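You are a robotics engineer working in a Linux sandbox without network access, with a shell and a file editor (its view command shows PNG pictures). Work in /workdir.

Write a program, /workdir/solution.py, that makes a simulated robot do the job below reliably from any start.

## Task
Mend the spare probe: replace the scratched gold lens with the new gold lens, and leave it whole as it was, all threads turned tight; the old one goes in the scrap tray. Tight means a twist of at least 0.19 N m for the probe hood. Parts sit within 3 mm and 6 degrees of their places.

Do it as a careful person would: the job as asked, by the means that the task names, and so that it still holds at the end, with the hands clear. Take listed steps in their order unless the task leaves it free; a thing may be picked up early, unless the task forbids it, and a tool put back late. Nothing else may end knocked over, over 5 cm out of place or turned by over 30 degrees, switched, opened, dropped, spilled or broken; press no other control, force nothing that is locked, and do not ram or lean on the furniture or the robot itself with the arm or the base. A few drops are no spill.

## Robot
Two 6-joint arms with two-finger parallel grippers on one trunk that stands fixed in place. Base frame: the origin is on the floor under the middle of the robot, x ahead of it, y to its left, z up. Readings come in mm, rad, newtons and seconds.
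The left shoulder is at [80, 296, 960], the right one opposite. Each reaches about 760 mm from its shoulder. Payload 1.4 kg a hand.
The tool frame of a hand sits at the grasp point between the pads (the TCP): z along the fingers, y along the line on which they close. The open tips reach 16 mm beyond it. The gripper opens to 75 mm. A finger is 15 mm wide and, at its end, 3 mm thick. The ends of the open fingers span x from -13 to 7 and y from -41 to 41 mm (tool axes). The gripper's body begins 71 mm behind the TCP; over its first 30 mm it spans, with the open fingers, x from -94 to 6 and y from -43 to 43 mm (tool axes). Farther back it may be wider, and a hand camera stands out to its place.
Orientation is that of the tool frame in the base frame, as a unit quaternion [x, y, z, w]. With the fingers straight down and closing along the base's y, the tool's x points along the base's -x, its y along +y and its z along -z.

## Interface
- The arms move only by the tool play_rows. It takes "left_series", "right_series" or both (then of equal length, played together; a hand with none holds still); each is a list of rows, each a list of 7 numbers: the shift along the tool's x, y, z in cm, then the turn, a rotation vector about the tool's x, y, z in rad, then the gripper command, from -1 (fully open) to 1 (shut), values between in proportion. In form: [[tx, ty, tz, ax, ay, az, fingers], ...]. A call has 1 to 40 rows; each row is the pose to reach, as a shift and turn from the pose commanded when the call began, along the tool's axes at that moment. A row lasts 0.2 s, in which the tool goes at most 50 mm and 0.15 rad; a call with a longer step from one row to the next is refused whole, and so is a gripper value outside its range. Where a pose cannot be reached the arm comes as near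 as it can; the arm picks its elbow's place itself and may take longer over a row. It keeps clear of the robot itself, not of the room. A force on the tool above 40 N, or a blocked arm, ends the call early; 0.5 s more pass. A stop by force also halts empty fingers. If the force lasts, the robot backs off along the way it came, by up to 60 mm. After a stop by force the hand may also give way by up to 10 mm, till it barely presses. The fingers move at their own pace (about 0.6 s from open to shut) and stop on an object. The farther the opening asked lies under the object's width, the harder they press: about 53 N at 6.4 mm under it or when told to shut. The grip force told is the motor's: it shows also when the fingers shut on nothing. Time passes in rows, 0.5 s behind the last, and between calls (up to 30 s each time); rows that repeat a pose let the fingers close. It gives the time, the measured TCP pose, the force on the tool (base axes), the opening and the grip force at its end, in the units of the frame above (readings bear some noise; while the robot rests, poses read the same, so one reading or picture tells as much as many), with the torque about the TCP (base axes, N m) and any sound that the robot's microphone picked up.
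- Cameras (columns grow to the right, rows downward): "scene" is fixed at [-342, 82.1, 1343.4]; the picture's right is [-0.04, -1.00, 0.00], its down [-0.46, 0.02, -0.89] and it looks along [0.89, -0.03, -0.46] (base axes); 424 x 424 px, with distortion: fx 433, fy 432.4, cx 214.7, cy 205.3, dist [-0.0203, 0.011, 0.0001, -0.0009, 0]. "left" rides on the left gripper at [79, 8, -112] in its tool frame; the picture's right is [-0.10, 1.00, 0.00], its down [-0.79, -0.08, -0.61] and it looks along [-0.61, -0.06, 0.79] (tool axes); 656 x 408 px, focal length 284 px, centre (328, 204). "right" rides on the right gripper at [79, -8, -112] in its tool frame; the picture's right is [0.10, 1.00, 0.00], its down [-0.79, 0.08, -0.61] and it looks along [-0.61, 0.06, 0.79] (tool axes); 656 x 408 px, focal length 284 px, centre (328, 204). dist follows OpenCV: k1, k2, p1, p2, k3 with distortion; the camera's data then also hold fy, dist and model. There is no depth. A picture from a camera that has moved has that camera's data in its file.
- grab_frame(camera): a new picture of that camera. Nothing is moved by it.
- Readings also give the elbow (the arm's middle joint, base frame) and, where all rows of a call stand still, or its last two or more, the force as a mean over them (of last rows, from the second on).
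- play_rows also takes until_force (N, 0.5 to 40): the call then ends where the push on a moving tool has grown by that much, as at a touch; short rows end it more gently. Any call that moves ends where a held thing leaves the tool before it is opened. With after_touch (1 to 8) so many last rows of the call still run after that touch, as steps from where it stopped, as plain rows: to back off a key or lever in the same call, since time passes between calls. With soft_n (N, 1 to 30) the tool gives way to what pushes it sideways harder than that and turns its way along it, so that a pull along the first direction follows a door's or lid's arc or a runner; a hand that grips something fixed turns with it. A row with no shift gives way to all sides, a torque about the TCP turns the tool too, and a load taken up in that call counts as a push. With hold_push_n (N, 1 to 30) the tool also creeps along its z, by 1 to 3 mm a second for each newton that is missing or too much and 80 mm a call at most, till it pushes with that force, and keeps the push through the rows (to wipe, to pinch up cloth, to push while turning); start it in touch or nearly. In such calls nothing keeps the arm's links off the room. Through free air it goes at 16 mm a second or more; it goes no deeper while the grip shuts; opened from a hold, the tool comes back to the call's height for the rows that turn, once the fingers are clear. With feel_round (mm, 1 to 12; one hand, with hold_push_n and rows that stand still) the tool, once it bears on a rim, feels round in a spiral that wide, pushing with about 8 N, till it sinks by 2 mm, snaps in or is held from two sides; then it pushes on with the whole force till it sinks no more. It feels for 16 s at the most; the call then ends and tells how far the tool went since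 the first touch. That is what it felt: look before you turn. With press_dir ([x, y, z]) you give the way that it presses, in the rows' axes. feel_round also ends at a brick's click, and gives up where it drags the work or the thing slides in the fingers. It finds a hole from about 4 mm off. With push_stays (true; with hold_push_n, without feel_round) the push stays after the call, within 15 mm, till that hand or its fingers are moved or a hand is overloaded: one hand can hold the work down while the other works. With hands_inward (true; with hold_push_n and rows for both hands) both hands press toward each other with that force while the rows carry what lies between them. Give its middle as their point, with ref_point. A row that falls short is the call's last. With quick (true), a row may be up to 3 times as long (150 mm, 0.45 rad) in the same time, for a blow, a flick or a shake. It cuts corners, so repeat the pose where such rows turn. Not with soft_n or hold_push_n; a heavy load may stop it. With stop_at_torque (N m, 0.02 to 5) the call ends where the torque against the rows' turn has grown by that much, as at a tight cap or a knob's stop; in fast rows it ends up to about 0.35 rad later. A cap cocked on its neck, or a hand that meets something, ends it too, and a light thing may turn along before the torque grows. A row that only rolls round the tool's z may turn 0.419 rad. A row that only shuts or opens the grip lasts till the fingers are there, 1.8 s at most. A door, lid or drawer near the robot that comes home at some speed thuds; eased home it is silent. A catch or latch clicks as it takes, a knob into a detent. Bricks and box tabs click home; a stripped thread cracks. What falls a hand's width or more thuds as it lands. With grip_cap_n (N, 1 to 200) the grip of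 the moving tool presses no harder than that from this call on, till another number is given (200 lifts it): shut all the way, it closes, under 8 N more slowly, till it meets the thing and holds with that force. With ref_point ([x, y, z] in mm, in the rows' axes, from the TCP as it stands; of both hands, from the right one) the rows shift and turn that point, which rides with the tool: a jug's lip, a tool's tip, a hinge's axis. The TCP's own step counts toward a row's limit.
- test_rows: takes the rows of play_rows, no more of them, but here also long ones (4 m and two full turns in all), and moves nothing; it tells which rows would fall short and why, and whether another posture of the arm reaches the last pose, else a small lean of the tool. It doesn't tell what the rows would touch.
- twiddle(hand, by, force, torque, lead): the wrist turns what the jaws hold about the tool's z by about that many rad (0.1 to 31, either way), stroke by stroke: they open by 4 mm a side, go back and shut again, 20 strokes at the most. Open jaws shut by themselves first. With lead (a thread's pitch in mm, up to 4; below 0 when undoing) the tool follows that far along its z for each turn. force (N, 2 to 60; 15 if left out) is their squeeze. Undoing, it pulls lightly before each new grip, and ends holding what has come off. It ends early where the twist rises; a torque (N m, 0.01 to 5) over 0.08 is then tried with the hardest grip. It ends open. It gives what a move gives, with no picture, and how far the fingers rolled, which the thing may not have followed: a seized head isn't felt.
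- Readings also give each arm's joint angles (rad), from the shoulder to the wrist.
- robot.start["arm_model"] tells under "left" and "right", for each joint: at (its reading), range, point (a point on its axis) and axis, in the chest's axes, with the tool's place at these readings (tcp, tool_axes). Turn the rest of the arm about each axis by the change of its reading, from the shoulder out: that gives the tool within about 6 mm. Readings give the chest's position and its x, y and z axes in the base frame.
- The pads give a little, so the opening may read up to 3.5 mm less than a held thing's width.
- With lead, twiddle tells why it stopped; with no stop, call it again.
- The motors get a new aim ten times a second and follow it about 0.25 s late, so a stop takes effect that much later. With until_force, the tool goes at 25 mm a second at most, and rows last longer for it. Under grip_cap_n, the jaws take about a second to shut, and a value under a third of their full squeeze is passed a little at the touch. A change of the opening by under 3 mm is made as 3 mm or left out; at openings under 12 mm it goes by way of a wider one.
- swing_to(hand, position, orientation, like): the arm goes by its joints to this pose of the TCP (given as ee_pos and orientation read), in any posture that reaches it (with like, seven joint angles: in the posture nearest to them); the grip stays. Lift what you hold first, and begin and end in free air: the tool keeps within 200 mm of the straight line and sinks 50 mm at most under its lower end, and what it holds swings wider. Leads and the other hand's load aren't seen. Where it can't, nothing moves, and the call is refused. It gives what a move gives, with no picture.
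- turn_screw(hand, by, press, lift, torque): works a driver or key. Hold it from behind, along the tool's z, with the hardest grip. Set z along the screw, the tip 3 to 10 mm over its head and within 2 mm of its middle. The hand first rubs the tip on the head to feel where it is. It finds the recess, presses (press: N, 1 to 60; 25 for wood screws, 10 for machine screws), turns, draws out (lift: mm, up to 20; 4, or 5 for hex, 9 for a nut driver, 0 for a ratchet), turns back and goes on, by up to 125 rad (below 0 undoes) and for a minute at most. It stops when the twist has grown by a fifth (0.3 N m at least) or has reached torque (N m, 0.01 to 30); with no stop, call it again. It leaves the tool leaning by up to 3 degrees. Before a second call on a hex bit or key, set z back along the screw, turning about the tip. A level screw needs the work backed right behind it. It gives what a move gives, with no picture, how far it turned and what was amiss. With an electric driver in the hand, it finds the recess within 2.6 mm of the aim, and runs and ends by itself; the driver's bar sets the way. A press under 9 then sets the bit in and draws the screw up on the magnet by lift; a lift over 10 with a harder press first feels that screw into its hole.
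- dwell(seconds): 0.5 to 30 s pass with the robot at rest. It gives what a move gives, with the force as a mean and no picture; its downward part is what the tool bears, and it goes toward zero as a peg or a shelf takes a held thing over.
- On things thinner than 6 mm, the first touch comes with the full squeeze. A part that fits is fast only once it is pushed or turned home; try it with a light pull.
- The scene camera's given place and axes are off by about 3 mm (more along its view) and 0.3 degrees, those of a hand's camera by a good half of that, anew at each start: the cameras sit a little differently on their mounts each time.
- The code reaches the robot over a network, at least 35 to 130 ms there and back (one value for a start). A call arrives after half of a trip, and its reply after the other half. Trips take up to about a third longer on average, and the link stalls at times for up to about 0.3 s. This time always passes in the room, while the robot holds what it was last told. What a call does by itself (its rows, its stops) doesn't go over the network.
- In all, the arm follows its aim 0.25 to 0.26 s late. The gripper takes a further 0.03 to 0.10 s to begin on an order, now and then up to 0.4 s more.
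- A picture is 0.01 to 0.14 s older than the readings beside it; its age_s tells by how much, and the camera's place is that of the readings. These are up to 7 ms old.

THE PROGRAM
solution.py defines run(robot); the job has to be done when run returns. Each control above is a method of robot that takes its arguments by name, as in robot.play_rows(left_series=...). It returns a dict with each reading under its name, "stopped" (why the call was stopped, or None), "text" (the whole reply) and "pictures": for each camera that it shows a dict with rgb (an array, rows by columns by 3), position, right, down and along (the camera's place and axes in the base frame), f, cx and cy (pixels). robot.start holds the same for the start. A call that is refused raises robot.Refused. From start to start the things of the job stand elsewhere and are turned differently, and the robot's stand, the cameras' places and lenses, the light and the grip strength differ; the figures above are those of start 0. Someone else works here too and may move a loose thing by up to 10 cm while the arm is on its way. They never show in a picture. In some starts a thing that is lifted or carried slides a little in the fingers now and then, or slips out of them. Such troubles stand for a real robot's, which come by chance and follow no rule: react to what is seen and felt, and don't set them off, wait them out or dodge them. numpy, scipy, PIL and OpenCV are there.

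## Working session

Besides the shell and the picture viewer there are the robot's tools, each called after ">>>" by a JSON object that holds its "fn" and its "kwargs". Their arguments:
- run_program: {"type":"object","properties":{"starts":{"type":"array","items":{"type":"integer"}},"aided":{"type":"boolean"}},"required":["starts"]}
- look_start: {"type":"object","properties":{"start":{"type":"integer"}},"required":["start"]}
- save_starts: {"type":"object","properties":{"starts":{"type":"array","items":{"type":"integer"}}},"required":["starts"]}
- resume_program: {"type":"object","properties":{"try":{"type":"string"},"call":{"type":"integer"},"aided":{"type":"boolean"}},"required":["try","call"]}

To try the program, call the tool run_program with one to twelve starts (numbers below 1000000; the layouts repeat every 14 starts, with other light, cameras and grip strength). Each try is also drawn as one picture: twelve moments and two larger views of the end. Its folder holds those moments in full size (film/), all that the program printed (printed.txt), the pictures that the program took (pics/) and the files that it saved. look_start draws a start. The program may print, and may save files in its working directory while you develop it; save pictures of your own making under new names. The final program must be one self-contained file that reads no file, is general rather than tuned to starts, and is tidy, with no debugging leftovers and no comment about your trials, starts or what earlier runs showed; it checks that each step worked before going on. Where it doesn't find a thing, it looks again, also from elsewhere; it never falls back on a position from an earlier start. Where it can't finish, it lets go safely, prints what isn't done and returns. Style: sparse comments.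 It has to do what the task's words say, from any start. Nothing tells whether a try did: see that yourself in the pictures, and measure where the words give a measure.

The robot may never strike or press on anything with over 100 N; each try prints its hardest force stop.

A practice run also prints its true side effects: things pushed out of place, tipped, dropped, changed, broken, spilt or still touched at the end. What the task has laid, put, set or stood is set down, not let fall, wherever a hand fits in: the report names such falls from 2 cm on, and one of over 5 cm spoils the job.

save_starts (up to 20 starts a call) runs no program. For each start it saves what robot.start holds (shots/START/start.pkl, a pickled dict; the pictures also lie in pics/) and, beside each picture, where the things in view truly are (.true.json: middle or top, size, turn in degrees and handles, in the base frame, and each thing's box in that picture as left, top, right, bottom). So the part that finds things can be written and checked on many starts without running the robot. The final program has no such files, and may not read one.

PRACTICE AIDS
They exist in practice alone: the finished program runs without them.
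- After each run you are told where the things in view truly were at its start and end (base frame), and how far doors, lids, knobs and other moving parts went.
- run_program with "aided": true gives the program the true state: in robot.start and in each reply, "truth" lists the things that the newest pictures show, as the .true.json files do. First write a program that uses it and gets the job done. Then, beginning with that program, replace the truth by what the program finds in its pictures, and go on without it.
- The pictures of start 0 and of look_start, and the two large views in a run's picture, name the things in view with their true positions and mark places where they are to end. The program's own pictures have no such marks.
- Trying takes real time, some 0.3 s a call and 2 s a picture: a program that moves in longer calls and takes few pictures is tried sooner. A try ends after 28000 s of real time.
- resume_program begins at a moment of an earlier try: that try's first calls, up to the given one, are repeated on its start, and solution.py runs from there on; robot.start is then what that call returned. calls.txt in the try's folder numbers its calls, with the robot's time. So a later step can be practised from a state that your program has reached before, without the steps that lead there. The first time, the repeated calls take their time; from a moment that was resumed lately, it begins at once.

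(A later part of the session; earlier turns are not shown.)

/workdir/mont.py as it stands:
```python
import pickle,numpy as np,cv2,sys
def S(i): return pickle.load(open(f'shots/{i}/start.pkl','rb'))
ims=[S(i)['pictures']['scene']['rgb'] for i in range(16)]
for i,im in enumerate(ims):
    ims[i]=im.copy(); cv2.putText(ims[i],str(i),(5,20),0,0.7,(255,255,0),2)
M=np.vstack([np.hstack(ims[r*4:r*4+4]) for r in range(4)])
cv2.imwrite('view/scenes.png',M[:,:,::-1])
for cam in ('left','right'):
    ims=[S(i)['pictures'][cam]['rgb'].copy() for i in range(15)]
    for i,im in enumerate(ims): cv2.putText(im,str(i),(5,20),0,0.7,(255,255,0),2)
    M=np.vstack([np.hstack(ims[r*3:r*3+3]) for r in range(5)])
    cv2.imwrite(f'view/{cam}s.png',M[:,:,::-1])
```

```bash
cd /workdir && sed -n 1,470p src/p3_job.py
```

```text
# ---------------------------------------------------------------- the job

PINCH = np.array([-2.0, 0.0, 12.5])  # the point between the pads that goes to a part's waist
CELL, MAP_CORNER, MAP_SIZE = 4.0, np.array([156.0, -260.0]), (161, 230)
CELLS = np.dstack([MAP_CORNER + CELL * np.moveaxis(np.indices(MAP_SIZE), 0, -1), np.full(MAP_SIZE, TABLE)])
# distance and bearing from the shoulder, height, heading and pitch of the fingers
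LOOKOUTS = [(300, -2, 1000, -2, 8), (290, -24, 1000, -24, 16), (310, -47, 1000, -47, 10), (430, -32, 990, -32, 20),
            (260, -58, 1000, -58, 8), (250, -34, 1000, -34, 6), (270, -30, 1000, 40, 4), (230, -15, 1000, 85, -20),
            (350, -15, 1000, -120, -20), (350, -30, 1000, 70, -8), (380, -12, 1000, -12, 16), (420, -55, 990, -55, 18)]
TRAY_SIDES, TRAY_HEIGHT, TRAY_FLOOR = np.array([100.0, 85.0]), 24.0, 3.0
TRAY = np.array([(x * a, y * b, z) for a, b in ((50, 39.5), (47, 42.5))
                 for x in (-1, 1) for y in (-1, 1) for z in (0, TRAY_HEIGHT)])
SWINGS = np.radians([0, 15, -15, 30, -30, 45, -45, 60, -60, 80, -80, 100, -100])
QUARTER = np.pi / 2
STROKE_PITCH = np.radians(16)
TIGHT = 0.58  # N m as read: the twist asked for, the wrist's friction and a margin
HOPELESS = -6
TRUNK_FRONT, RIGHT_ARM = 145, 105
UNSEEN_SLOPE = 0.3  # how far a thing on unseen ground is taken to lean back, per height
# headings and tilts in which a fallen part may rest, flat or against something
FLAT = np.radians([(0, 0), (0, 180)] + [(heading, 90) for heading in range(0, 360, 15)])
LEANING = np.radians(list(itertools.product(range(0, 360, 45), (25, 55, 125, 155))))


def first(pair):
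    return pair[0]


def cell_of(X):
    return tuple(np.clip(np.round((X[..., :2] - MAP_CORNER) / CELL).astype(int), 0, np.subtract(MAP_SIZE, 1)).T)


def depth_in(cells):
    return CELL * cv2.distanceTransform(cells, cv2.DIST_L2, 5)


def disc(radius):
    return cv2.getStructuringElement(cv2.MORPH_ELLIPSE, (1 + 2 * int(radius / CELL),) * 2)


def heading_of(T):
    return np.arctan2(-T[0, 1], T[1, 1])


def toppled(T):
    return T[2, 2] < 0.98


def endwise(hold):
    return abs(hold[1, 2]) > 0.7


def landing(hold):
    """The tilt at which a part in that hold is set down: as near upright as the hand's pitch allows."""
    if endwise(hold):
        return -QUARTER * np.sign(hold[1, 2])
    lean = np.arctan2(-hold[0, 2], -hold[2, 2])
    rest = next(tilt for tilt in np.array([0, 1, -1, 2, -2]) * QUARTER if abs(lean - tilt) < 1.05)
    return lean - np.clip(lean - rest, -0.66, 0.84)


def hand_points(width):
    w = width / 2
    edges = [((x0, s * (w + 4), 17), (x1, s * (w + 22), -71)) for x0, x1 in ((6, 7), (-12, -70)) for s in (-1, 1)]
    edges += [((x, -62, z), (x, 62, z)) for x, z in ((7, -66), (-27, -66), (-60, -66), (-94, -66), (-94, -100), (-94, -130))]
    edges += [((x, y, -130), (x, y, -280)) for x, y in ((0, 0), (-88, 0), (-44, 44), (-44, -44))]
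    edges += [((7, y, -90), (100, y, -100)) for y in (-18, 8, 34)] + [((105, -18, -135), (105, 34, -135))]
    return np.vstack([np.linspace(a, b, 10) for a, b in edges])


def clear_of(X, middle, radius, top):
    """How far some points stay from an upright cylinder on the table."""
    return np.maximum(norm(X[:, :2] - middle[:2], axis=1) - radius, X[:, 2] - top).min()


def bent(line, X, depth, way):
    """A line of poses, shifted along a way till the points X get no deeper into something than at its ends."""
    limits = np.linspace(*(max(-25, depth(apply(T, X))) + 0.1 for T in (line[0], line[-1])), len(line))
    shifts = [min(range(0, 140, 4), key=lambda d: max(limit, depth(apply(T, X) + d * way))) for T, limit in zip(line, limits)]
    log("bent", way[0], shifts) if max(shifts) > 0 else None
    return [pose(d * way) @ T for d, T in zip(shifts, line)]


class Part:
    """A ring of some colour, or the hood. Its foot is the point of the floor under its waist.

    While it is upright, the fingertips reach `depth` under its top.
    """

    def __init__(self, name, colour=None):
        self.name, self.colour = name, colour
        self.shapes = (RING, TOPPLED_RING) if colour else (HOOD, TOPPLED_HOOD)
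        self.radius, self.height, self.waist, self.depth = (15, 21, 7.5, 11.5) if colour else (22.2, HOOD_HEIGHT, 33.5, 39)
        self.hull, self.hands = self.shapes[0].hull(), [hand_points(min(75, w + 18)) for w in (2 * self.radius, self.height)]
        self.at, self.put = None, False  # its pose while it is loose, and whether the hand left it there

    def shape(self, T):
        return self.shapes[int(toppled(T))]

    def resting(self, foot, heading=0.0, tilt=0.0):
        """Its pose on a floor, with the top tilted toward the heading."""
        R = turn(UP * heading) @ turn([0, tilt, 0])
        return pose(np.r_[foot[:2] + self.waist * R[:2, 2], foot[2] - (self.hull @ R[2]).min()], R)

    def foot(self, T):
        return np.r_[apply(T, -self.waist * UP)[:2], apply(T, self.hull)[:, 2].min()]

    def settled(self, T, within=QUARTER):
        """Pose T, put flat if it lacks no more than that angle."""
        tilt = np.arctan2(-T[2, 0], T[2, 2])
        flat = np.round(tilt / QUARTER) * QUARTER
        return self.resting(self.foot(T), heading_of(T), flat if abs(tilt - flat) < within else tilt)

    def clearance(self, X, T):
        middle, hull = self.foot(T), apply(T, self.hull)
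        return clear_of(X, middle, norm((hull - middle)[:, :2], axis=1).max(), hull[:, 2].max())

    def hold(self, lean):
        """Its pose in the tool's frame, when the fingers lean so much against its axis."""
        R = facing(0, lean).T
        down = self.depth - 3.5 * np.cos(lean) - 8 * np.sin(lean) if 0 < lean < 0.86 else self.waist + 5.5 * (abs(lean) > 2)
        return pose(PINCH + down * R[:, 2], R)

    def end_hold(self, tilt, pitch):
        """Its pose in the tool's frame, when it lies on its side with a finger on either end."""
        R = facing(QUARTER, pitch).T @ turn([0, tilt, 0])
        return pose(PINCH + self.height / 2 * R[:, 2], R)

    def width(self, hold):
        return self.height if endwise(hold) else 2 * self.radius

    def grasp(self, top, heading):
        return pose(top, turn(UP * heading)) @ inv(self.hold(STROKE_PITCH))

    def fit(self, view, T, spread, reach):
        """Fits it near a pose; gives the share of edges that match and the correction."""
        score, d, _ = view.fit(self.shape(T), T, spread, reach)
        return score * (d @ inv(spread) @ d < 20), d

    def recognise(self, sights, floor, ways, slack):
        """Tries some ways to rest in views, each with its feet. Gives the share of edges that all views show, and the pose."""
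        def match(view, T, spread, reach):
            score, d = self.fit(view, T, spread, reach)
            T = nudged(T, d)
            return np.r_[view.support(self.shape(T), T) * [score > 0, 1], (self.foot(T)[2] - floor) ** 2], T

        def surplus(fit):
            shown, whole, off_floor = fit[0]
            return shown - 0.4 * whole - off_floor / 8

        fits = []
        for (view, feet), (heading, tilt) in itertools.product(sights, ways):
            spread = spread_of([self.radius / 3] * 2 + [3], [1, slack, 12], turn(UP * heading))
            fits += [match(view, self.resting(foot, heading, tilt), spread, 0.7 * self.radius) for foot in feet]
        poses, spread = [self.settled(T, 0.2) for _, T in sorted(fits, key=surplus)[-5:]], spread_of([3, 3, 2], [1.5] * 3)
        (shown, whole, _), T = max(((sum(match(view, T, spread, 5)[0] for view, _ in sights), T) for T in poses), key=surplus)
        return shown / (whole + 5), T


class Job:
    def __init__(self, robot):
        self.robot = robot
        self.arm = Arm(robot)
        self.eye = Tracker(self.arm)
        self.hood, self.old, self.new = Part("hood"), Part("scratched lens", "gold"), Part("new lens", "gold")
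        self.stack = [self.old, Part("blue ring", "blue"), Part("red ring", "red"), self.hood]  # from the bottom up
        self.parts, self.wanted, self.stack_read = self.stack + [self.new], [self.new] + self.stack[1:], False
        self.turns, self.tight = 0.0, False  # how far the hood is undone
        self.probe_known, self.tray, self.right = False, None, read_pose(robot.start, "right")
        self.table, self.off_table, self.unseen = np.zeros((3, *MAP_SIZE), np.uint8)
        self.held = self.hold = self.from_probe = self.doubt = None
        self.missed = []  # the tool's poses for the grips that have just failed

    # ---- where things are

    def on_probe(self, height):
        return self.eye.probe()[:3, 3] + height * UP

    def near_probe(self, T):
        return norm(T[:2, 3] - self.eye.x[:2]) < 15

    def seat_height(self, part):
        if part is self.hood:
            return HOOD_TOP + np.clip(self.turns, 0, THREAD)
        return SEAT + RING_STEP * (1 + (self.stack + [part]).index(part))

    def seat(self, part):
        return self.on_probe(self.seat_height(part) - part.height)

    def loose(self, but=None):
        return [part for part in self.parts if part.at is not None and part is not but]

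    def forget(self, part):
        self.stack, part.at = [other for other in self.stack if other is not part], None

    def probe_shape(self):
        if self.hood in self.stack:
            return Probe().put(HOOD, self.seat_height(self.hood), seen=self.turns == 0)
        return Probe(len(self.stack))

    def in_tray(self, p):
        return self.tray is not None and (np.abs(apply(inv(self.tray), p)[:2]) < TRAY_SIDES / 2 - 6).all()

    def old_in_tray(self):
        return self.old.at is not None and self.in_tray(self.old.foot(self.old.at))

    def look(self, probe=True):
        view = self.eye.look()
        if self.held:
            self.refit_hold(view)
        if probe and self.probe_known:
            score, x, spread = self.eye.measure(view, self.probe_shape())
            if score > 0.55:
                self.eye.accept(view, x, spread)
        if self.held:
            self.hold = self.eye.seat() @ view.held
        return view

    def refit_hold(self, view):
        """Finds how the held part sits in the fingers; it is taken to have tipped only if that fits far better."""
        T, clear = self.arm.tool @ self.hold, view.open
        view.open = view.frame
        axes, shape = turn(UP * heading_of(T)), self.held.shapes[int(self.hold[[0, 2], 2].max() > 0 or endwise(self.hold))]
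        for start, least in ((T, 0.45), (raised(T, -12), 0.5)):
            firm, tipped = (view.fit(shape, start, spread_of([3, 1.5, 3], [0.5, tip, 0.1], axes), 8) for tip in (0.5, 6))
            score, d, _ = tipped if tipped[0] > firm[0] + 0.12 else firm
            view.hold_seen = score > least
            if view.hold_seen:
                T = nudged(start, d)
                break
        view.open, view.held = clear, inv(view.camera) @ T
        view.cover(apply(T, self.held.hull))

    def refit(self, view, part, T, slack=6.0, least=0.55):
        """The pose of a part that rests near pose T, or None."""
        tip = 4 if self.near_probe(T) else 0.7
        score, d = part.fit(view, T, spread_of([slack, slack, 2.5], [tip, tip, 0.1 + 3 * toppled(T)]), 2.5 * slack)
        return part.settled(nudged(T, d), 0.2) if score > least else None

    def sits(self, view, part, within=2.5):
        """Whether a view shows a part in its place on the probe."""
        T = part.resting(self.seat(part))
        score, d = part.fit(view, T, spread_of([1, 1, 2], [2, 2, 0.1]), 4)
        log("sits", part.name, score, d[:3], np.degrees(d[3:5]), part.colour and view.share(part.colour, apply(T, part.hull)))
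        alike = score > 0.55 and view.share(part.colour, apply(T, part.hull)) > 0.05 if part.colour else score > 0.66
        return alike and np.abs(d[:3]).max() < within and norm(d[3:5]) < 0.08

    def hide_tall(self, view):
        view.cover(apply(self.eye.probe(), self.probe_shape().hull()))
        if self.hood.at is not None:
            view.cover(apply(self.hood.at, self.hood.hull))
        return view

    def hood_places(self, view):
        """Where a view shows the hood's open end, or a grey patch of its size with the table behind it."""
        view.cover(apply(self.eye.probe(), np.c_[np.sign(SCREWS) * PLATE, np.full(4, PLATE_TOP)]))
        u, silver = view.project(CELLS + 36 * UP), view.silver(view.project(CELLS[self.table > 0]))
        backed = self.off_table[cell_of(view.on_level(u, TABLE))].reshape(MAP_SIZE) < -6
        seen, grey = np.float32(view.pick(view.open, u)), np.float32(view.pick(silver, u) * backed)
        near, wide = (cv2.GaussianBlur(grey, (0, 0), s) / (cv2.GaussianBlur(seen, (0, 0), s) + 0.01) for s in (3.5, 9))
        contrast = (near - wide) * seen
        ends = list(view.spots_of(view.dark_spots(), TABLE + HOOD_HEIGHT, 18))
        peaks = CELLS[(contrast > 0.29) & (contrast == cv2.dilate(contrast, disc(30)))]
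        places = ends + [p for p in peaks if all(norm((p - end)[:2]) > 30 for end in ends)]
        return [p for p in places if norm(p[:2] - self.eye.x[:2]) < 340]

    def candidates(self, view, part, near):
        """The places in a view where a part may have its foot, nearest first."""
        self.hide_tall(view)
        for other in self.loose(part):
            if other.colour == part.colour:
                view.cover(apply(other.at, other.hull))
        places = view.blobs(view.colour(part.colour), TABLE + 12, 9, 28) if part.colour else self.hood_places(view)
        feet = [np.r_[p[:2], TABLE + TRAY_FLOOR * self.in_tray(p)] for p in places]
        return sorted((foot for foot in feet if not self.taken(foot, part)), key=lambda foot: norm((foot - near)[:2]))

    def whereabouts(self, view, part, near):
        """Where in a view a lost part may have its foot: on top of the probe, or else on the table."""
        perch = self.seat(part) + SPIGOT / 2 * UP
        log("perch", part.colour and view.share(part.colour, apply(part.resting(perch), part.hull)))
        if part.colour and view.share(part.colour, apply(part.resting(perch), part.hull)) > 0.3:
            return [perch]
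        return self.candidates(view, part, near)

    def taken(self, foot, part):
        """Whether a place is off the table or belongs to something else."""
        off = max(0, self.off_table[cell_of(foot)]) + norm((CELLS[cell_of(foot)] - foot)[:2])
        if part is self.new and self.old_in_tray() if self.in_tray(foot) else off > 14:
            return True
        return any(norm((other.foot(other.at) - foot)[:2]) < 22 for other in self.loose(part))

    def spot(self, view, part, near):
        """The pose of a part that stands upright somewhere in a view, or None."""
        fits = (self.refit(view, part, part.resting(foot), 8) for foot in self.candidates(view, part, near))
        return next((T for T in fits if T is not None), None)

    def spot_tray(self, view):
        """Gives the share of the tray that shows in a view, and its pose."""
        for patch in patches(self.hide_tall(view).colour("orange"), 200)[:2]:
            overlap, T = view.fit_box(patch, TRAY)
            if overlap > 0.78:
                return view.pick(view.open, view.project(apply(T, TRAY))).mean(), T
        return 0.0, None

    def follow_tray(self, view):
        """Notes where the tray has been moved to; tells whether it shows in the view."""
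        share, tray = self.spot_tray(view)
        if share >= 0.4:
            if self.old_in_tray():
                self.old.at = pose((tray - self.tray)[:3, 3]) @ self.old.at
            self.tray = tray
        return share >= 0.4

    def follow_parts(self, view):
        """Notes where the loose parts in a view have been moved to."""
        for part in self.loose(but=self.old):
            in_view = view.pick(view.open, view.project(apply(part.at, part.hull))).mean() > 0.8
            if in_view and self.refit(view, part, part.at) is None:
                T = self.spot(view, part, part.at[:3, 3])
                part.at = part.at if T is None else T

    def map_table(self, view):
        """Adds the bare table in a view to the map. Unseen ground beyond the probe may have things on it."""
        around = apply(self.eye.probe(), np.vstack([circle(0, r, 40)[0] for r in (70, 90)]))
        sure = view.project(np.vstack([around, CELLS[self.table > 0][::23]]))
        self.table |= view.pick(view.bare_top(sure), view.project(CELLS))
        gaps, outside = (1 - cv2.morphologyEx(self.table, cv2.MORPH_CLOSE, disc(r)) for r in (16, 80))
        outside = cv2.dilate(outside, disc(36)) & gaps
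        unseen = outside & (norm(CELLS[..., :2], axis=2) > norm(self.eye.x[:2]))
        self.off_table, self.unseen = (depth_in(cells) - depth_in(1 - cells) for cells in (outside, unseen))

    def unseen_depth(self, X):
        return (self.unseen[cell_of(X)] - UNSEEN_SLOPE * (X[:, 2] - TABLE)).max()

    def lookouts(self):
        for r, bearing, z, *angles in LOOKOUTS:
            place = self.arm.chain.point[0, :2] + r * turn(UP * np.radians(bearing))[:2, 0]
            yield pose(np.r_[place, z], facing(*np.radians(angles)))

    def look_around(self):
        self.arm.jaws(20)
        for goal in self.lookouts():
            self.travel(goal)
            yield self.look()

    def find_probe(self):
        """Goes from lookout to lookout till two of them agree on the probe; gives the views."""
        views, guessed = [], False
        for view in self.look_around():
            views.append(view)
            if guessed and not self.probe_known:
                score, x, spread = self.eye.measure(view, self.probe_shape(), 28)
                self.probe_known = score > 0.6
                if self.probe_known:
                    self.eye.accept(view, x, spread)
            if not self.probe_known:
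                guessed = self.eye.find_probe(view) or guessed
            if self.probe_known and len(views) >= 4:
                return views
        raise Trouble("the probe was not found")

    def survey(self):
        """Finds the probe, the bare table, the tray and the new lens."""
        views = self.find_probe()
        self.arm.jaws(70)
        for share in (0.15, 0.85, 0.5):  # views from three sides tell the joints' offsets
            self.travel(self.at_hood(np.interp(share, [0, 1], self.stroke_ends()), 64))
            self.look()
        for view in map(self.eye.recall, views):
            self.map_table(view)
        shown = 0.0
        for k, view in enumerate(itertools.chain(views, self.look_around())):
            if k >= len(views):
                self.map_table(view)
            shown, self.tray = max((shown, self.tray), self.spot_tray(view), key=first)
            if (T := self.spot(view, self.new, self.on_probe(0))) is not None:
                self.new.at = T
            if k + 1 >= len(views) and shown >= 0.4 and self.new.at is not None:
                return
        raise Trouble("the tray or the new lens was not found")

    def close_looks(self, foot):
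        """Looks down on a place from up to three sides."""
        arm, X = self.arm, hand_points(20)
        arm.jaws(20)
        for swings in np.radians([(0, 20, -20), (70, 45, 100), (-70, -45, -100)]):
            for height, pitch, swing in itertools.product((100, 140, 190), (0.1, 0.3, 0.5), swings):
                R = facing(arm.chain.bearing(foot) + swing, pitch)
                goal = pose(foot + height * (UP - (pitch - 0.1) * R[:3, 2] * [2, 2, 0]), R)
                hand = apply(goal, X)
                free = self.clearance(hand) > 26 and self.unseen_depth(hand) < -15 and self.clear_of_robot(hand) > -10
                if free and self.in_sight(goal @ self.eye.mount, foot) and arm.room(goal) > 0.1:
                    self.travel(goal)
                    yield self.look()
                    break

    def identify(self, part, foot):
        """The pose of a part that rests any way up near a place, or None."""
        sights = []
        for view in self.close_looks(foot):
            self.follow_tray(copy.deepcopy(view))
            sights.append((view, [seen for seen in self.whereabouts(view, part, foot)[:1] if norm(seen - foot) < 45]))
        if not any(feet for _, feet in sights):
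            return None
        share, T = part.recognise(sights, foot[2], FLAT, 1.5)
        if share < 0.7:
            share, T = max((share, T), part.recognise(sights, foot[2], LEANING, 12), key=first)
        log("evidence", share, T[:3, 3], T[:3, 2])
        return T if share > 0.53 else None

    def locate(self, part, near):
        """Looks for a part from all the lookouts, then closely at the places on which most of them agree."""
        self.forget(part)
        feet = []
        for view in itertools.chain([self.look()], self.look_around()):
            if part is self.hood and self.sits(view, part, 6):
                return self.stack.append(part)
            self.map_table(view)
            feet += self.whereabouts(view, part, near)
        for _ in range(6):
            if feet and part.at is None:
                place = max(feet, key=lambda foot: sum(norm(foot - other) < 25 for other in feet) - norm(foot - near) / 150)
                log("votes", place, sum(norm(place - other) < 25 for other in feet), "of", len(feet))
                part.at, feet = self.identify(part, place), [foot for foot in feet if norm(foot - place) > 30]
        if part.at is None:
            raise Trouble(f"the {part.name} was not found")

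    # ---- where the hand may go

    def clearance(self, X, but=None, probe=True):
        """How far some points stay from the things on the table."""
        gaps = [np.inf] + [part.clearance(X, part.at) for part in self.loose(but)]
        if self.probe_known and probe:
            top = TABLE + (self.seat_height(self.stack[-1]) if self.stack else SEAT) + 26 * bool(self.doubt)
            outside = (np.abs(apply(inv(self.eye.probe()), X)[:, :2]) - PLATE).max(1)
            gaps += [clear_of(X, self.eye.x, 24, top), np.maximum(outside, X[:, 2] - TABLE - PLATE_TOP).min()]
        if self.tray is not None:
            outside = (np.abs(apply(inv(self.tray), X)[:, :2]) - TRAY_SIDES / 2 + 2).max(1)
            gaps.append(np.maximum(np.abs(outside) - 2, X[:, 2] - TABLE - TRAY_HEIGHT).min())
        return min(gaps)

    def clear_of_robot(self, X):
        return min(X[:, 0].min() - TRUNK_FRONT, clear_of(X, self.right[:3, 3], RIGHT_ARM, np.inf))

    def in_sight(self, camera, foot, part=None):
        return self.clearance(np.linspace(camera[:3, 3], foot, 20)[:-5], part) > 12

    def travel(self, goal):
        """Goes to a pose, round the trunk and the unseen ground, and as high over the things on the way as they need."""
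        arm, X, end = self.arm, hand_points(self.arm.width), self.arm.solve(goal)
        if end is None:
            raise Trouble("a place is out of the arm's reach")
        if self.held:
            X = np.vstack([X, apply(self.hold, self.held.hull)])
        d = gap(goal, arm.tool)
        n = 3 + int(max(norm(d[:3]) / 15, np.abs(end - arm.q).max() / 0.1))
        line = [arm.chain.pose(q + arm.error) for q in np.linspace(arm.q, end, n)]
        line = bent(bent(line, X, self.unseen_depth, -AHEAD), X, lambda X: TRUNK_FRONT - X[:, 0].min(), AHEAD)
        heights = np.array([T[2, 3] for T in line])
        apart = np.abs(np.arange(n) - np.arange(n)[:, None]) * norm(d[:2]) / (n - 1)
        for margin in (26, 18, 10):
            lift = np.array([self.lift_needed(apply(T, X), margin) for T in line])
            roof = (np.where(lift > 0, heights + lift, 0) - 1.2 * np.maximum(apart - 20, 0)).max(1)
            path = [raised(T, max(0, z - T[2, 3])) for T, z in zip(line, roof)]
            if all(arm.room(T) > -0.06 for T in path):
                break
        if roof[0] > heights[0] + 6:
            arm.move(path[0], 10)
            arm.settle(path[0], 4, 3)
        arm.follow(path[1:])
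```

```bash
cd /workdir && sed -n 470,926p src/p3_job.py
```

```text
        arm.follow(path[1:])
        if roof[-1] > heights[-1] + 6:
            arm.move(goal, 10)

    def lift_needed(self, X, margin):
        """How far some points have to rise to clear the table and the things on it."""
        least = max(0, margin + TABLE - X[:, 2].min())
        return next(dz for dz in itertools.count(least, 4) if self.clearance(X + dz * UP) > margin)

    def merit(self, part, T, hold):
        """How well the hand gets at a part in pose T with that hold: 12 at best, at a pinch below 0."""
        tool = T @ inv(hold)
        X = apply(tool, part.hands[int(endwise(hold))])
        room = min(self.arm.room(tool), self.arm.room(raised(tool, part.depth + 40)) + 0.04)
        free = min(self.clearance(X, part, not self.near_probe(T)) - 5, self.clear_of_robot(X))
        merit = min(12, free, 50 * np.sign(room) * np.sqrt(abs(room)) - 12.5)
        merit -= 3 * sum(norm(gap(tool, other) * np.repeat([1, 100], 3)) < 20 for other in self.missed)
        depth = self.unseen_depth(X)
        if tool[2, 0] > 0:  # pitched back, the hand's body leans far out, and low
            return merit - np.interp(depth, [-100, 0, 200], [0, 8, 68])
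        return merit - np.clip(0.3 * depth, 0, np.inf if toppled(T) else 6)

    def best_pose(self, part, foot, hold):
        """The merit and pose of a part at a place, turned to suit the hand and, if it is laid flat, the next grip."""
        best = (-np.inf, None)
        for swing in SWINGS:
            merit = 12 - 3.8 * abs(swing)
            T = part.resting(foot, self.arm.chain.bearing(foot) + swing - QUARTER * endwise(hold), landing(hold))
            if merit > best[0]:
                merit = min(merit, self.merit(part, T, hold))
            if merit > best[0] and toppled(part.settled(T)):
                merit = min(merit, first(self.best_grip(part, part.settled(T), True)))
            best = max(best, (merit, T), key=first)
        return best

    def best_grip(self, part, at, righting):
        """The merit, pose and hold of the best grip on a loose part, among those that do or do not right it."""
        foot, (x, y, z) = part.foot(at), at[:3, 2]
        toward, tilt = np.arctan2(y, x), np.arctan2(np.hypot(x, y), z)
        ways = [(toward + np.pi, -tilt), (toward, tilt)]
        if abs(z) >= 0.98:
            ways = [(self.arm.chain.bearing(foot) + swing, -tilt) for swing in SWINGS]
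        best = (-np.inf, None, None)
        for (heading, tilt), pitch in itertools.product(ways, np.radians([14, 28, 42, -12, -38])):
            T, hold = part.resting(foot, heading, tilt), part.hold(tilt + pitch)
            if righting == (abs(landing(hold)) < max(0.3, abs(tilt) - 0.7)):
                best = max(best, (self.merit(part, T, hold), T, hold), key=first)
            if not righting and abs(z) < 0.1:
                hold = part.end_hold(tilt, pitch)
                best = max(best, (self.merit(part, T, hold) - 2, T, hold), key=first)
        return best

    def best_hold(self, part, feet):
        """The hold with which the hand best gets at an upright part in all these places, and its merit."""
        best = (-np.inf,)
        for lean in np.radians(np.arange(16, 49, 4)):
            if 12 - 12 * lean > best[0]:
                merit = min(self.best_pose(part, foot, part.hold(lean))[0] for foot in feet)
                best = max(best, (merit - 12 * lean, merit, part.hold(lean)), key=first)
        return best[1:]

    def scrap_spot(self):
        """The tray's middle, or a place in it nearer to the arm if that is far off."""
        middle, shoulder = self.tray[:2, 3], self.arm.chain.point[0, :2]
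        distance = norm(middle - shoulder)
        return np.r_[middle + (shoulder - middle) / distance * np.clip((distance - 590) / 2, 0, 12), TABLE + TRAY_FLOOR]

    def free_spot(self, part, hold=None):
        """The merit of the best place on the table that is out of the way of all that is still to do, and that place."""
        busy = []
        for other, foot in [(other, other.foot(other.at)) for other in self.loose(part)] + [(self.old, self.scrap_spot())]:
            usual = self.best_hold(other, [foot])[1]
            busy.append(apply(self.best_pose(other, foot, usual)[1] @ inv(usual), other.hands[0]))
        near = norm(CELLS - self.on_probe(0), axis=2) < 330
        edge = depth_in(cv2.morphologyEx(self.table, cv2.MORPH_CLOSE, np.ones((3, 3))) & near)
        ranked = []
        for cell in map(tuple, np.argwhere(edge[::3, ::3] > part.radius + 14) * 3):
            foot = CELLS[cell]
            apart = self.clearance(foot[None], part)
            if apart > part.radius + 20 and clear_of(np.vstack(busy), foot, part.radius, TABLE + part.height) > 12:
                far = 0.15 * norm(foot - self.on_probe(0)) + 0.4 * max(0, self.arm.chain.distance(foot) - 490)
                ranked.append((min(apart, 75) + 0.7 * min(edge[cell], 60) - far, foot))
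        best, ranked = (-np.inf, None), sorted(ranked, key=first, reverse=True)
        for _, foot in ranked[:120:3] + ranked[120:600:12]:
            merit = first(self.best_hold(part, [foot]) if hold is None else self.best_pose(part, foot, hold))
            best = max(best, (merit, foot), key=first)
            if merit >= 6.5:
                break
        return best

    def parking_spot(self, part, hold=None):
        merit, foot = self.free_spot(part, hold)
        if merit < HOPELESS:
            raise Trouble(f"there is no room on the table for the {part.name}")
        return foot

    # ---- taking and putting

    def pick(self, part, T, hold):
        """Grips a part that is in pose T, and lifts it."""
        arm, on_probe = self.arm, self.near_probe(T)

        def aim(height, slack):
            nonlocal T
            view, least = self.look(on_probe), 0.43 if toppled(T) else 0.55  # the hand's shadow dims a toppled part's edges
            if part in self.stack:
                T = part.resting(self.seat(part), heading_of(T))
            elif (seen := self.refit(view, part, T, slack, least)) is not None:
                T = seen
            elif on_probe or self.in_sight(view.camera, part.foot(T), part):
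                raise Trouble(f"the {part.name} is not where it was")
            return raised(T @ inv(hold), height)

        self.missed.append(T @ inv(hold))
        arm.jaws(part.width(hold) + 26)
        self.travel(raised(T @ inv(hold), part.depth + 26 + 8 * toppled(T)))
        arm.settle(aim(part.depth + 18, 7), 2)
        arm.move(raised(T @ inv(hold), 10), 8)
        arm.glide(aim(0.5, 3), 4, 10)
        goal = aim(0, 3)
        if arm.tool[2, 3] > goal[2, 3] + 9:
            raise Trouble(f"the hand does not get down to the {part.name}")
        arm.settle(goal, 0.6)
        hold = inv(arm.tool) @ T
        hold[1, 3] = part.height / 2 * hold[1, 2] * endwise(hold)
        if not arm.clamp(part.width(hold), 25):
            raise Trouble(f"the fingers missed the {part.name}")
        start, part.put, self.missed = arm.tool, False, []
        if on_probe and not arm.glide(raised(start, 9), 3, 14):
            if part is self.hood:
                self.turns = THREAD - 0.5
            raise Trouble(f"the {part.name} does not come off")
        self.held, self.hold, self.from_probe = part, hold, on_probe
        self.forget(part)
        if on_probe and part is self.hood:
            arm.glide(raised(start, 66), 7, 12)
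        else:
            arm.move(raised(start, 25), 6)
        if not self.look(on_probe).hold_seen and not toppled(T):
            raise Trouble(f"the {part.name} is not seen in the fingers")

    def take(self, part, target):
        """Picks up an upright part so that the hand also gets to the target with it, if need be from a better place."""
        if part.at is not None and first(self.best_hold(part, [part.foot(part.at), target])) < HOPELESS:
            self.stand_up(part)
        foot = self.seat(part) if part in self.stack else part.foot(part.at)
        merit, hold = self.best_hold(part, [foot, target])
        if merit < HOPELESS:
            raise Trouble(f"the hand cannot get at the {part.name}")
        self.pick(part, self.best_pose(part, foot, hold)[1], hold)

    def carrying(self, T, above=0.0):
        return raised(T @ inv(self.hold), above)

    def held_height(self):
        return (self.arm.tool @ self.hold)[2, 3]

    def release(self):
        arm, part = self.arm, self.held
        arm.relax()
        part.at, part.put, self.held = part.settled(arm.tool @ self.hold), True, None
        arm.jaws(part.width(self.hold) + 16)
        arm.back_off(part.depth + 20)

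    def lower(self, T, beyond, step, enough, pushes):
        """Lets the held part down to pose T and beyond till it bears on something; tells how far it stays above T."""
        for push in pushes:
            if self.held_height() > T[2, 3] + enough:
                self.arm.glide(self.carrying(T, -beyond), step, push)
        log("lowered", (self.arm.tool @ self.hold - T)[:3, 3])
        return self.held_height() - T[2, 3]

    def set_down(self, foot, anyhow=False):
        arm, part, scrap = self.arm, self.held, self.in_tray(foot)
        T = self.best_pose(part, foot, self.hold)[1]
        self.travel(self.carrying(T, 50 if scrap else 35))
        view = self.look(False)
        tray_seen = self.follow_tray(view)
        self.follow_parts(view)
        if scrap:
            if not tray_seen or norm(self.scrap_spot() - foot) > 25:
                raise Trouble("the tray is not where it was")
            T = pose(self.scrap_spot() - foot) @ T
            arm.settle(self.carrying(T, 35), 3, 3)
        elif self.clearance(foot[None]) < part.radius + 10:
            raise Trouble(f"the place for the {part.name} is taken")
        arm.move(self.carrying(T, 14), 8)
        above = self.lower(T, 18, 3, 5, (4.5, 7, 9))
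        if above > 10 and part.colour and self.stack and self.from_probe and not anyhow:
            part.depth -= 2
            self.insert()
            raise Trouble(f"the {part.name} met something too early, maybe with a second ring under it, and was put back")
        if above < -15 or above > 10 and not anyhow:
            raise Trouble(f"the {part.name} does not come to rest at the table's height")
        self.release()
        part.at[2, 3] = part.settled(T)[2, 3]
        part.at = self.refit(self.look(False), part, part.at)
        if part.at is None:
            raise Trouble(f"the {part.name} is not as it was put")

    def over_seat(self, above, heading, aside=0):
        return self.carrying(self.held.resting(self.seat(self.held) + aside, heading), above)

    def line_up(self, above, heading, within, aside=0):
        """Brings the held part to that height over its seat on the probe, by sight."""
        for _ in range(4):
            if not self.look().hold_seen:
                raise Trouble(f"the {self.held.name} is not seen in the fingers")
            goal = self.over_seat(above, heading, aside)
            miss = gap(goal, self.arm.tool)
            log("line_up", -miss[:3], np.degrees(-miss[3:]))
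            if abs(miss[2]) > 3:
                self.arm.glide(goal, 3 if miss[2] > -15 else 6)
            elif norm(miss[:2]) < within and miss[2] < 1.2:
                return
            self.arm.settle(goal, 0.7 * within)

    def insert(self):
        """Lowers the held part into its place on the probe; where it meets the rim, it tries again a little aside."""
        part = self.held
        heading = heading_of(self.best_pose(part, self.seat(part), self.hold)[1])
        self.travel(self.over_seat(72 if part is self.hood else 26, heading))
        if part is self.hood:
            self.line_up(59, heading, 1.2)
        for k in range(8):
            aside = 0.75 * np.sqrt(k) * turn(UP * 2.4 * k)[0]
            self.line_up(14 if part is self.hood else 8, heading, 0.6, aside)
            if self.lower(part.resting(self.seat(part) + aside, heading), 4, 2, 1.8, (4.5, 7)) < 3.5:
                break
        else:
            raise Trouble(f"the {part.name} does not go in")
        self.release()
        self.stack, part.at = self.stack + [part], None
        if not self.sits(self.look(), part):
            raise Trouble(f"the {part.name} does not sit in its place")

    # ---- the hood's thread

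    def stroke_ends(self):
        top = self.on_probe(HOOD_TOP)
        bearing = self.arm.chain.bearing(top)
        for swing in np.radians(np.arange(90, 20, -10)):
            if all(self.arm.room(self.hood.grasp(top, bearing + s)) > 0.08 for s in (-swing, swing)):
                return bearing - swing, bearing + swing
        raise Trouble("the hood is out of reach")

    def at_hood(self, heading, above=0.0):
        return self.hood.grasp(self.on_probe(self.seat_height(self.hood) + above), heading)

    def revolve(self, start, end, above=0.0):
        headings = np.linspace(start, end, 2 + int(abs(end - start) / 0.1))[1:]
        self.arm.follow([self.at_hood(heading, above) for heading in headings])

    def reach_hood(self):
        arm, heading = self.arm, np.mean(self.stroke_ends())
        arm.jaws(70)
        self.travel(self.at_hood(heading, 64))
        arm.settle(self.at_hood(heading, 52), 2)
        arm.move(self.at_hood(heading, 2), 8)
        self.look()
        return heading

    def leave_hood(self, heading):
        self.revolve(heading, np.mean(self.stroke_ends()))
        self.arm.move(raised(self.arm.tool, 60), 8)

    def grip_hood(self, start, heading, look):
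        self.revolve(start, heading)
        if look:
            self.look()
        self.arm.settle(self.at_hood(heading), 1.2, 4)
        if not self.arm.clamp(2 * self.hood.radius, 35):
            raise Trouble("the fingers missed the hood")

    def loosen_grip(self):
        self.arm.relax()
        self.arm.jaws(64)

    def unscrew(self):
        low, high = self.stroke_ends()
        heading = self.reach_hood()
        while self.turns < THREAD + 0.4:
            self.grip_hood(heading, low, heading != high)
            self.turns += (high - low) / (2 * np.pi)
            self.revolve(low, high)
            self.loosen_grip()
            heading = high
        self.leave_hood(heading)

    def tighten(self, hood):
        """Turns the hood down, in ever shorter steps, till the twist tells that it is tight."""
        arm, (low, high) = self.arm, self.stroke_ends()
        heading, tight = self.reach_hood(), False
        while self.turns > -1.6 and not tight:
            self.grip_hood(heading, high, self.turns == THREAD)
            heading = high
            while heading > low + 0.01 and not tight:
                step = min(heading - low, 0.025 if arm.twist > 0.3 else np.clip(np.pi * (self.turns - 0.1), 0.08, 0.8))
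                self.turns -= step / (2 * np.pi)
                self.revolve(heading, heading - step, -0.7)
                heading, tight = heading - step, arm.twist > TIGHT
                log("screw", self.turns, heading, arm.twist, arm.width)
            self.loosen_grip()
        self.leave_hood(heading)
        if not tight or self.turns > 0.7:
            raise Trouble("the hood jams in its thread" if tight else "the hood does not get tight")
        self.turns = 0.0
        if not self.sits(self.look(), hood):
            raise Trouble("the hood is not seen to be down")
        self.tight = True

    # ---- the steps

    def move_right_arm_aside(self):
        start = self.right
        if start[1, 3] > -220:
            d = gap(pose([start[0, 3], -260, start[2, 3]], start[:3, :3]), start)
            reply = self.robot.play_rows(right_series=[row(start, nudged(start, d * k / 12), -1) for k in range(1, 13)])
            self.right = read_pose(reply, "right")

    def put_away(self, part):
        if part is self.hood and part in self.stack and self.turns < THREAD:
            self.unscrew()
        spot = self.scrap_spot() if part is self.old else self.parking_spot(part)
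        self.take(part, spot)
        self.set_down(spot)

    def read_stack(self, uppermost):
        """Tells the order of the rings on the probe by the colours of their flanks."""
        top = self.on_probe(self.seat_height(uppermost))
        for swing in (0, 0.5, -0.5):
            self.travel(self.old.grasp(top + 45 * UP, self.arm.chain.bearing(top) + swing))
            view = self.look()
            toward = np.arctan2(*(view.camera[:3, 3] - top)[1::-1])
            flank = 15 * np.array([turn(UP * (toward + a))[:, 0] for a in np.linspace(-0.7, 0.7, 9)])
            levels = [view.project(self.on_probe(SEAT + RING_STEP * (k + 0.5)) + flank) for k in range(len(self.stack))]
            shares = {part: [view.pick(view.colour(part.colour), level).mean() for level in levels] for part in self.stack}
            log("stack", list(shares.values()))
            orders = itertools.permutations(self.stack)
            order = max(orders, key=lambda order: sum(shares[part][k] for k, part in enumerate(order)))
            if all(shares[part][k] > 0.4 or part is self.old for k, part in enumerate(order)):
                self.stack, self.stack_read = list(order), True
                self.wanted[:len(order)] = [self.new if part is self.old else part for part in order]
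                return
        raise Trouble("the rings on the probe cannot be told apart")

    def scrapped(self):
        return self.old_in_tray() and self.old.put

    def fit(self, part):
        if part is self.hood:
            self.turns = THREAD
        self.take(part, self.seat(part))
        self.insert()

    def stand_up(self, part):
        """Moves a part to a free place, and rights it by up to a quarter turn or else lays it so that it can be righted."""
        best = (HOPELESS, None)
        for righting in (True, False):
            merit, T, hold = self.best_grip(part, part.at, righting)
            if best[0] < 3 and merit > best[0] + 1:
                room, spot = self.free_spot(part, hold)
                log("way True" if righting else "way relay", merit, room, spot, np.degrees(np.arctan2(-hold[0, 2], -hold[2, 2])))
                best = max(best, (min(merit, room) - 2 * (not righting), (T, hold, spot)), key=first)
        if best[1] is None:
            raise Trouble(f"the hand cannot get at the {part.name}")
        T, hold, spot = best[1]
        self.pick(part, T, hold)
        self.set_down(spot)

    def let_go(self):
        """Frees the hand and lifts it clear; what it carries is set down on the table."""
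        arm = self.arm
        if self.held and arm.load:
            if self.near_probe(arm.tool @ self.hold):
                clear = TABLE + self.seat_height(self.held) + 1.6 * self.held.depth
                arm.glide(raised(arm.tool, max(1, clear - self.held_height())), 6, 12)
            return self.set_down(self.parking_spot(self.held, self.hold), anyhow=True)
        self.held = None
        arm.relax()
        if arm.width > 5:
            arm.jaws(arm.width + 18)
        arm.back_off(55)

    def recover(self, part):
        """After a mishap: frees the hand, finds the part anew, and checks that it has knocked nothing off the probe."""
        near = self.arm.tool[:3, 3]
        self.let_go()
        self.locate(part, near if part.at is None else part.at[:3, 3])
        if part is self.old and not any(map(self.follow_tray, self.look_around())):
            raise Trouble("the tray was not found")
        if part is self.old and self.old_in_tray() and not part.put:  # where it fell, it stays only if the hand does not fit in
            part.put = all(first(self.best_grip(part, part.at, righting)) < 3 for righting in (True, False))
        top, seated = self.stack[-1] if self.stack else None, []
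        if top and part.at is not None and not self.near_probe(part.at):
            seated = [self.sits(view, top) for view in self.close_looks(self.seat(top))]
        self.doubt = top if sum(seated) < len(seated) / 2 else None

    def next_step(self):
        """The step that is due as things stand and the part that it is about, or None when all is done."""
        if self.doubt:
            return self.recover, self.doubt
        for part in self.loose():
            if toppled(part.at) and not (part is self.old and self.scrapped()):
                return self.stand_up, part
            if self.near_probe(part.at):
                return self.put_away, part
        if self.stack and not self.stack_read:
            return self.put_away if self.hood in self.stack else self.read_stack, self.stack[-1]
        if self.stack != self.wanted[:len(self.stack)]:
            return self.put_away, self.stack[-1]
        if not self.scrapped():
            return self.put_away, self.old
        if self.stack != self.wanted:
            return self.fit, self.wanted[len(self.stack)]
        if not self.tight:
            return self.tighten if self.turns == THREAD else self.put_away, self.hood

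    def work(self):
        self.move_right_arm_aside()
        self.survey()
        begun, failures = collections.Counter(), 0
        while step := self.next_step():
            action, part = step
            begun[step] += 1
            if begun[step] > 8 or failures > 3:
                raise Trouble("the same step keeps failing")
            try:
                action(part)
                failures = 0
            except Trouble as trouble:
                print(f"Mishap: {trouble}.")
                self.doubt, failures = part, failures + 1

    def withdraw(self):
        for _ in range(3):
            try:
                if not self.tight:
                    self.let_go()
                return self.travel(next(self.lookouts()))
            except Trouble as trouble:
                print(f"Mishap: {trouble}.")

    def not_done(self):
        left = [f"the {part.name} is not on the probe" for part in self.parts if part not in self.stack + [self.old]]
        if not self.old_in_tray():
            left.append("the scratched lens is not in the tray")
        return left + ["the hood is not checked as tight"]


def run(robot):
    job = Job(robot)
    try:
        job.work()
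    except (Trouble, robot.Refused) as trouble:
        print(f"Stopped: {trouble}. Not done: {'; '.join(job.not_done())}.")
    job.withdraw()
```

View /workdir/runs/054_start410/film.png

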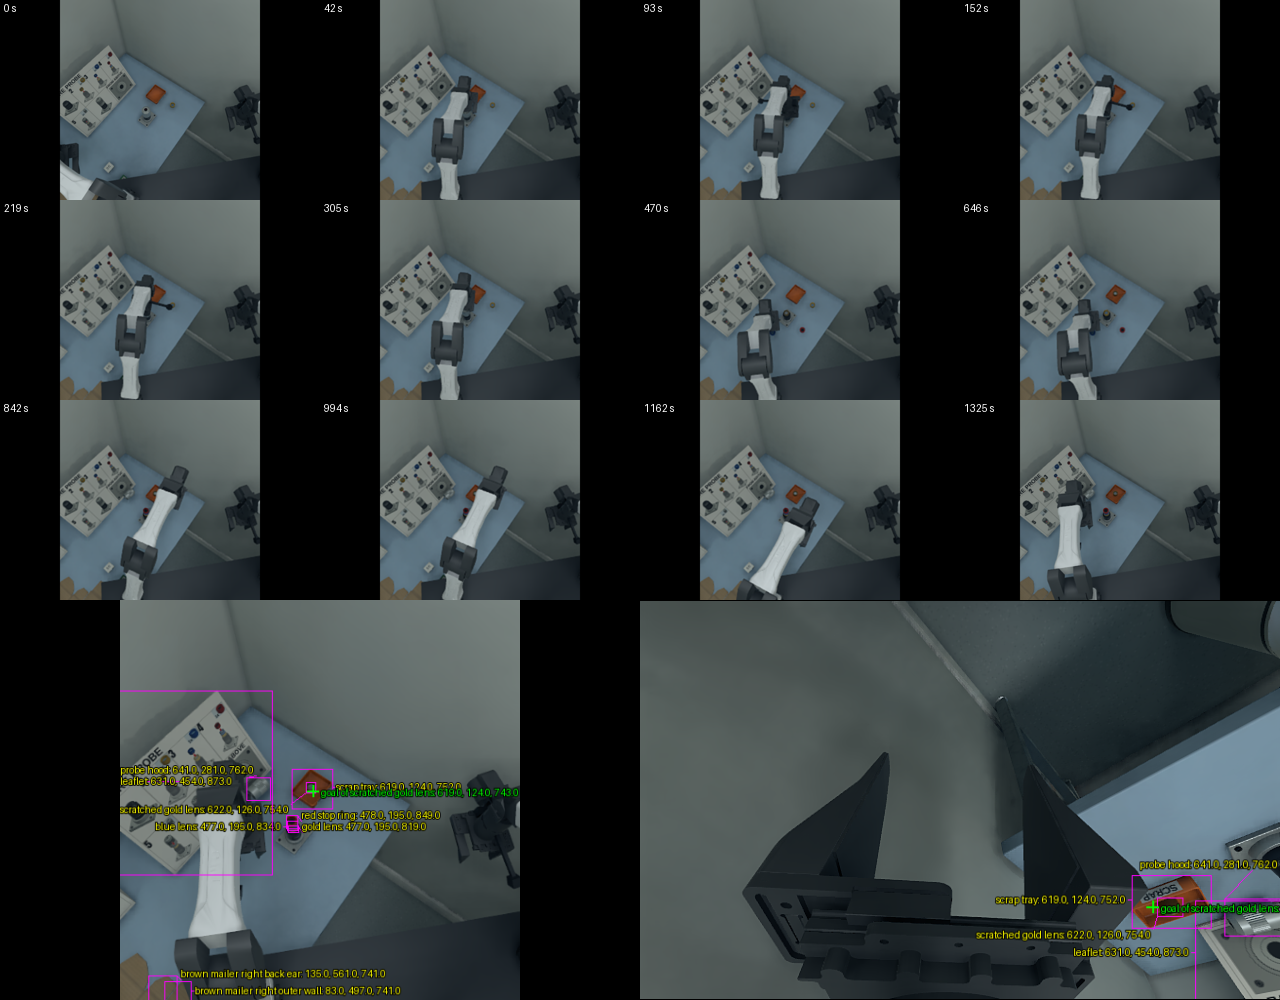

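```bash
cd /workdir && grep -n grab_frame runs/054_start410/calls.txt | awk '{print $1, $2}' | tr '\n' ';' | cut -c1-4000; echo; ls runs/054_start410/pics | grep png | tr '\n' ' '; cat dev/mont.py; cat dev/build.sh
```

```text
3:3 6.4;5:5 9.6;7:7 12.8;9:9 16.4;12:12 21.9;15:15 29.5;18:18 34.8;23:23 41.9;25:25 46.3;101:101 257.9;104:104 262.1;112:112 273.7;140:140 317.9;144:144 326.0;156:156 344.5;159:159 350.0;162:162 354.3;166:166 359.8;172:172 368.1;181:181 381.5;185:185 388.6;197:197 406.2;201:201 414.9;205:205 420.2;209:209 425.2;221:221 443.8;225:225 450.8;238:238 470.0;243:243 479.2;247:247 484.5;251:251 489.5;264:264 509.4;267:267 514.9;280:280 534.2;285:285 541.9;289:289 547.2;295:295 555.5;301:301 564.5;307:307 574.9;319:319 593.0;326:326 603.0;348:348 636.6;353:353 644.6;357:357 649.9;361:361 654.9;368:368 665.4;372:372 672.7;382:382 687.6;386:386 692.7;400:400 713.3;405:405 722.1;409:409 727.4;413:413 732.4;419:419 741.3;423:423 749.0;433:433 763.9;435:435 765.7;447:447 783.0;452:452 791.2;455:455 795.6;461:461 803.9;468:468 814.4;474:474 826.4;477:477 831.2;479:479 834.5;481:481 837.9;483:483 841.6;485:485 846.4;487:487 849.5;489:489 853.5;491:491 856.2;493:493 863.7;495:495 871.6;497:497 876.4;499:499 882.0;503:503 892.1;505:505 895.4;507:507 901.5;510:510 923.8;512:512 926.4;515:515 933.4;518:518 946.3;521:521 952.2;525:525 960.9;528:528 966.4;530:530 972.5;535:535 978.5;538:538 984.0;540:540 987.2;542:542 990.3;544:544 994.1;546:546 998.8;548:548 1002.0;550:550 1005.9;552:552 1008.7;554:554 1016.2;556:556 1024.1;558:558 1028.9;560:560 1034.5;564:564 1042.1;566:566 1044.6;569:569 1051.9;572:572 1066.7;574:574 1070.7;576:576 1076.8;579:579 1101.9;582:582 1107.2;584:584 1113.3;587:587 1118.2;589:589 1121.5;592:592 1132.6;596:596 1137.8;599:599 1144.1;601:601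 1147.3;603:603 1150.6;605:605 1154.4;607:607 1159.2;609:609 1162.4;611:611 1166.3;613:613 1169.0;615:615 1176.5;617:617 1184.5;619:619 1189.2;621:621 1194.8;625:625 1202.4;627:627 1204.9;630:630 1212.3;633:633 1224.2;635:635 1227.5;638:638 1241.5;640:640 1245.5;642:642 1251.6;645:645 1277.0;648:648 1283.7;652:652 1293.2;655:655 1298.1;658:658 1303.6;660:660 1309.7;

000_left.png 000_right.png 000_scene.png 004_left.png 006_left.png 009_left.png 011_left.png 015_left.png 019_left.png 023_left.png 029_left.png 031_left.png 128_left.png 131_left.png 140_left.png 170_left.png 175_left.png 188_left.png 191_left.png 194_left.png 199_left.png 205_left.png 215_left.png 219_left.png 232_left.png 236_left.png 240_left.png 245_left.png 257_left.png 262_left.png 276_left.png 281_left.png 285_left.png 289_left.png 303_left.png 306_left.png 320_left.png 325_left.png 329_left.png 336_left.png 342_left.png 348_left.png 361_left.png 368_left.png 391_left.png 396_left.png 401_left.png 405_left.png 412_left.png 416_left.png 427_left.png 431_left.png 445_left.png 451_left.png 455_left.png 459_left.png 465_left.png 469_left.png 480_left.png 482_left.png 494_left.png 499_left.png 502_left.png 509_left.png 516_left.png 522_left.png 525_left.png 527_left.png 529_left.png 532_left.png 534_left.png 536_left.png 538_left.png 540_left.png 542_left.png 544_left.png 546_left.png 548_left.png 553_left.png 555_left.png 557_left.png 560_left.png 562_left.png 565_left.png 569_left.png 572_left.png 576_left.png 579_left.png 581_left.png 586_left.png 589_left.png 591_left.png 593_left.png 596_left.png 598_left.png 600_left.png 602_left.png 604_left.png 606_left.png 608_left.png 610_left.png 612_left.png 616_left.png 618_left.png 622_left.png 625_left.png 627_left.png 629_left.png 632_left.png 636_left.png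 638_left.png 641_left.png 643_left.png 646_left.png 650_left.png 653_left.png 655_left.png 657_left.png 659_left.png 661_left.png 664_left.png 666_left.png 668_left.png 670_left.png 672_left.png 674_left.png 676_left.png 680_left.png 682_left.png 685_left.png 689_left.png 691_left.png 694_left.png 696_left.png 698_left.png 701_left.png 704_left.png 709_left.png 712_left.png 715_left.png 717_left.png import sys,glob,cv2,numpy as np,os
def mont(files,out,cols=3,crop=None,scale=1.0,gain=1.5):
    ims=[]
    for f in files:
        im=cv2.imread(f) if isinstance(f,str) else f
        if crop: im=im[crop[1]:crop[3],crop[0]:crop[2]]
        im=cv2.resize(im,None,fx=scale,fy=scale,interpolation=cv2.INTER_CUBIC if scale>1 else cv2.INTER_AREA)
        im=np.clip(im.astype(np.float32)*gain,0,255).astype(np.uint8)
        if isinstance(f,str): cv2.putText(im,os.path.basename(f)[:-4],(3,14),0,0.45,(0,255,255),1)
        ims.append(im)
    h=max(i.shape[0] for i in ims); w=max(i.shape[1] for i in ims)
    ims=[cv2.copyMakeBorder(i,0,h-i.shape[0],0,w-i.shape[1],0) for i in ims]
    while len(ims)%cols: ims.append(np.zeros_like(ims[0]))
    cv2.imwrite(out,np.vstack([np.hstack(ims[i:i+cols]) for i in range(0,len(ims),cols)]))
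if __name__=='__main__':
    import argparse
    p=argparse.ArgumentParser(); p.add_argument('files',nargs='+'); p.add_argument('-o',default='/workdir/view/m.png'); p.add_argument('-c',type=int,default=3)
    p.add_argument('--crop',type=int,nargs=4); p.add_argument('-s',type=float,default=1); p.add_argument('-g',type=float,default=1.5)
    a=p.parse_args(); mont(a.files,a.o,a.c,a.crop,a.s,a.g)
#!/bin/bash
cd /workdir
{ cat src/p1_arm.py; echo; echo; cat src/p2_eye.py; echo; cat src/p3_job.py; for f in "$@"; do cat dev/$f.py; done; } > solution.py
[ "$1" = dbg ] || sed -i '/^ *log(/d' solution.py
python3 -c "import ast;ast.parse(open('solution.py').read())"
```

```bash
cd /workdir/runs/054_start410/pics && python3 /workdir/dev/mont.py 525_left.png 527_left.png 529_left.png 532_left.png 534_left.png 536_left.png 538_left.png 540_left.png 542_left.png 544_left.png 546_left.png 548_left.png -c 3 -s 0.7 -g 1.5
```

```text
(no output)
```

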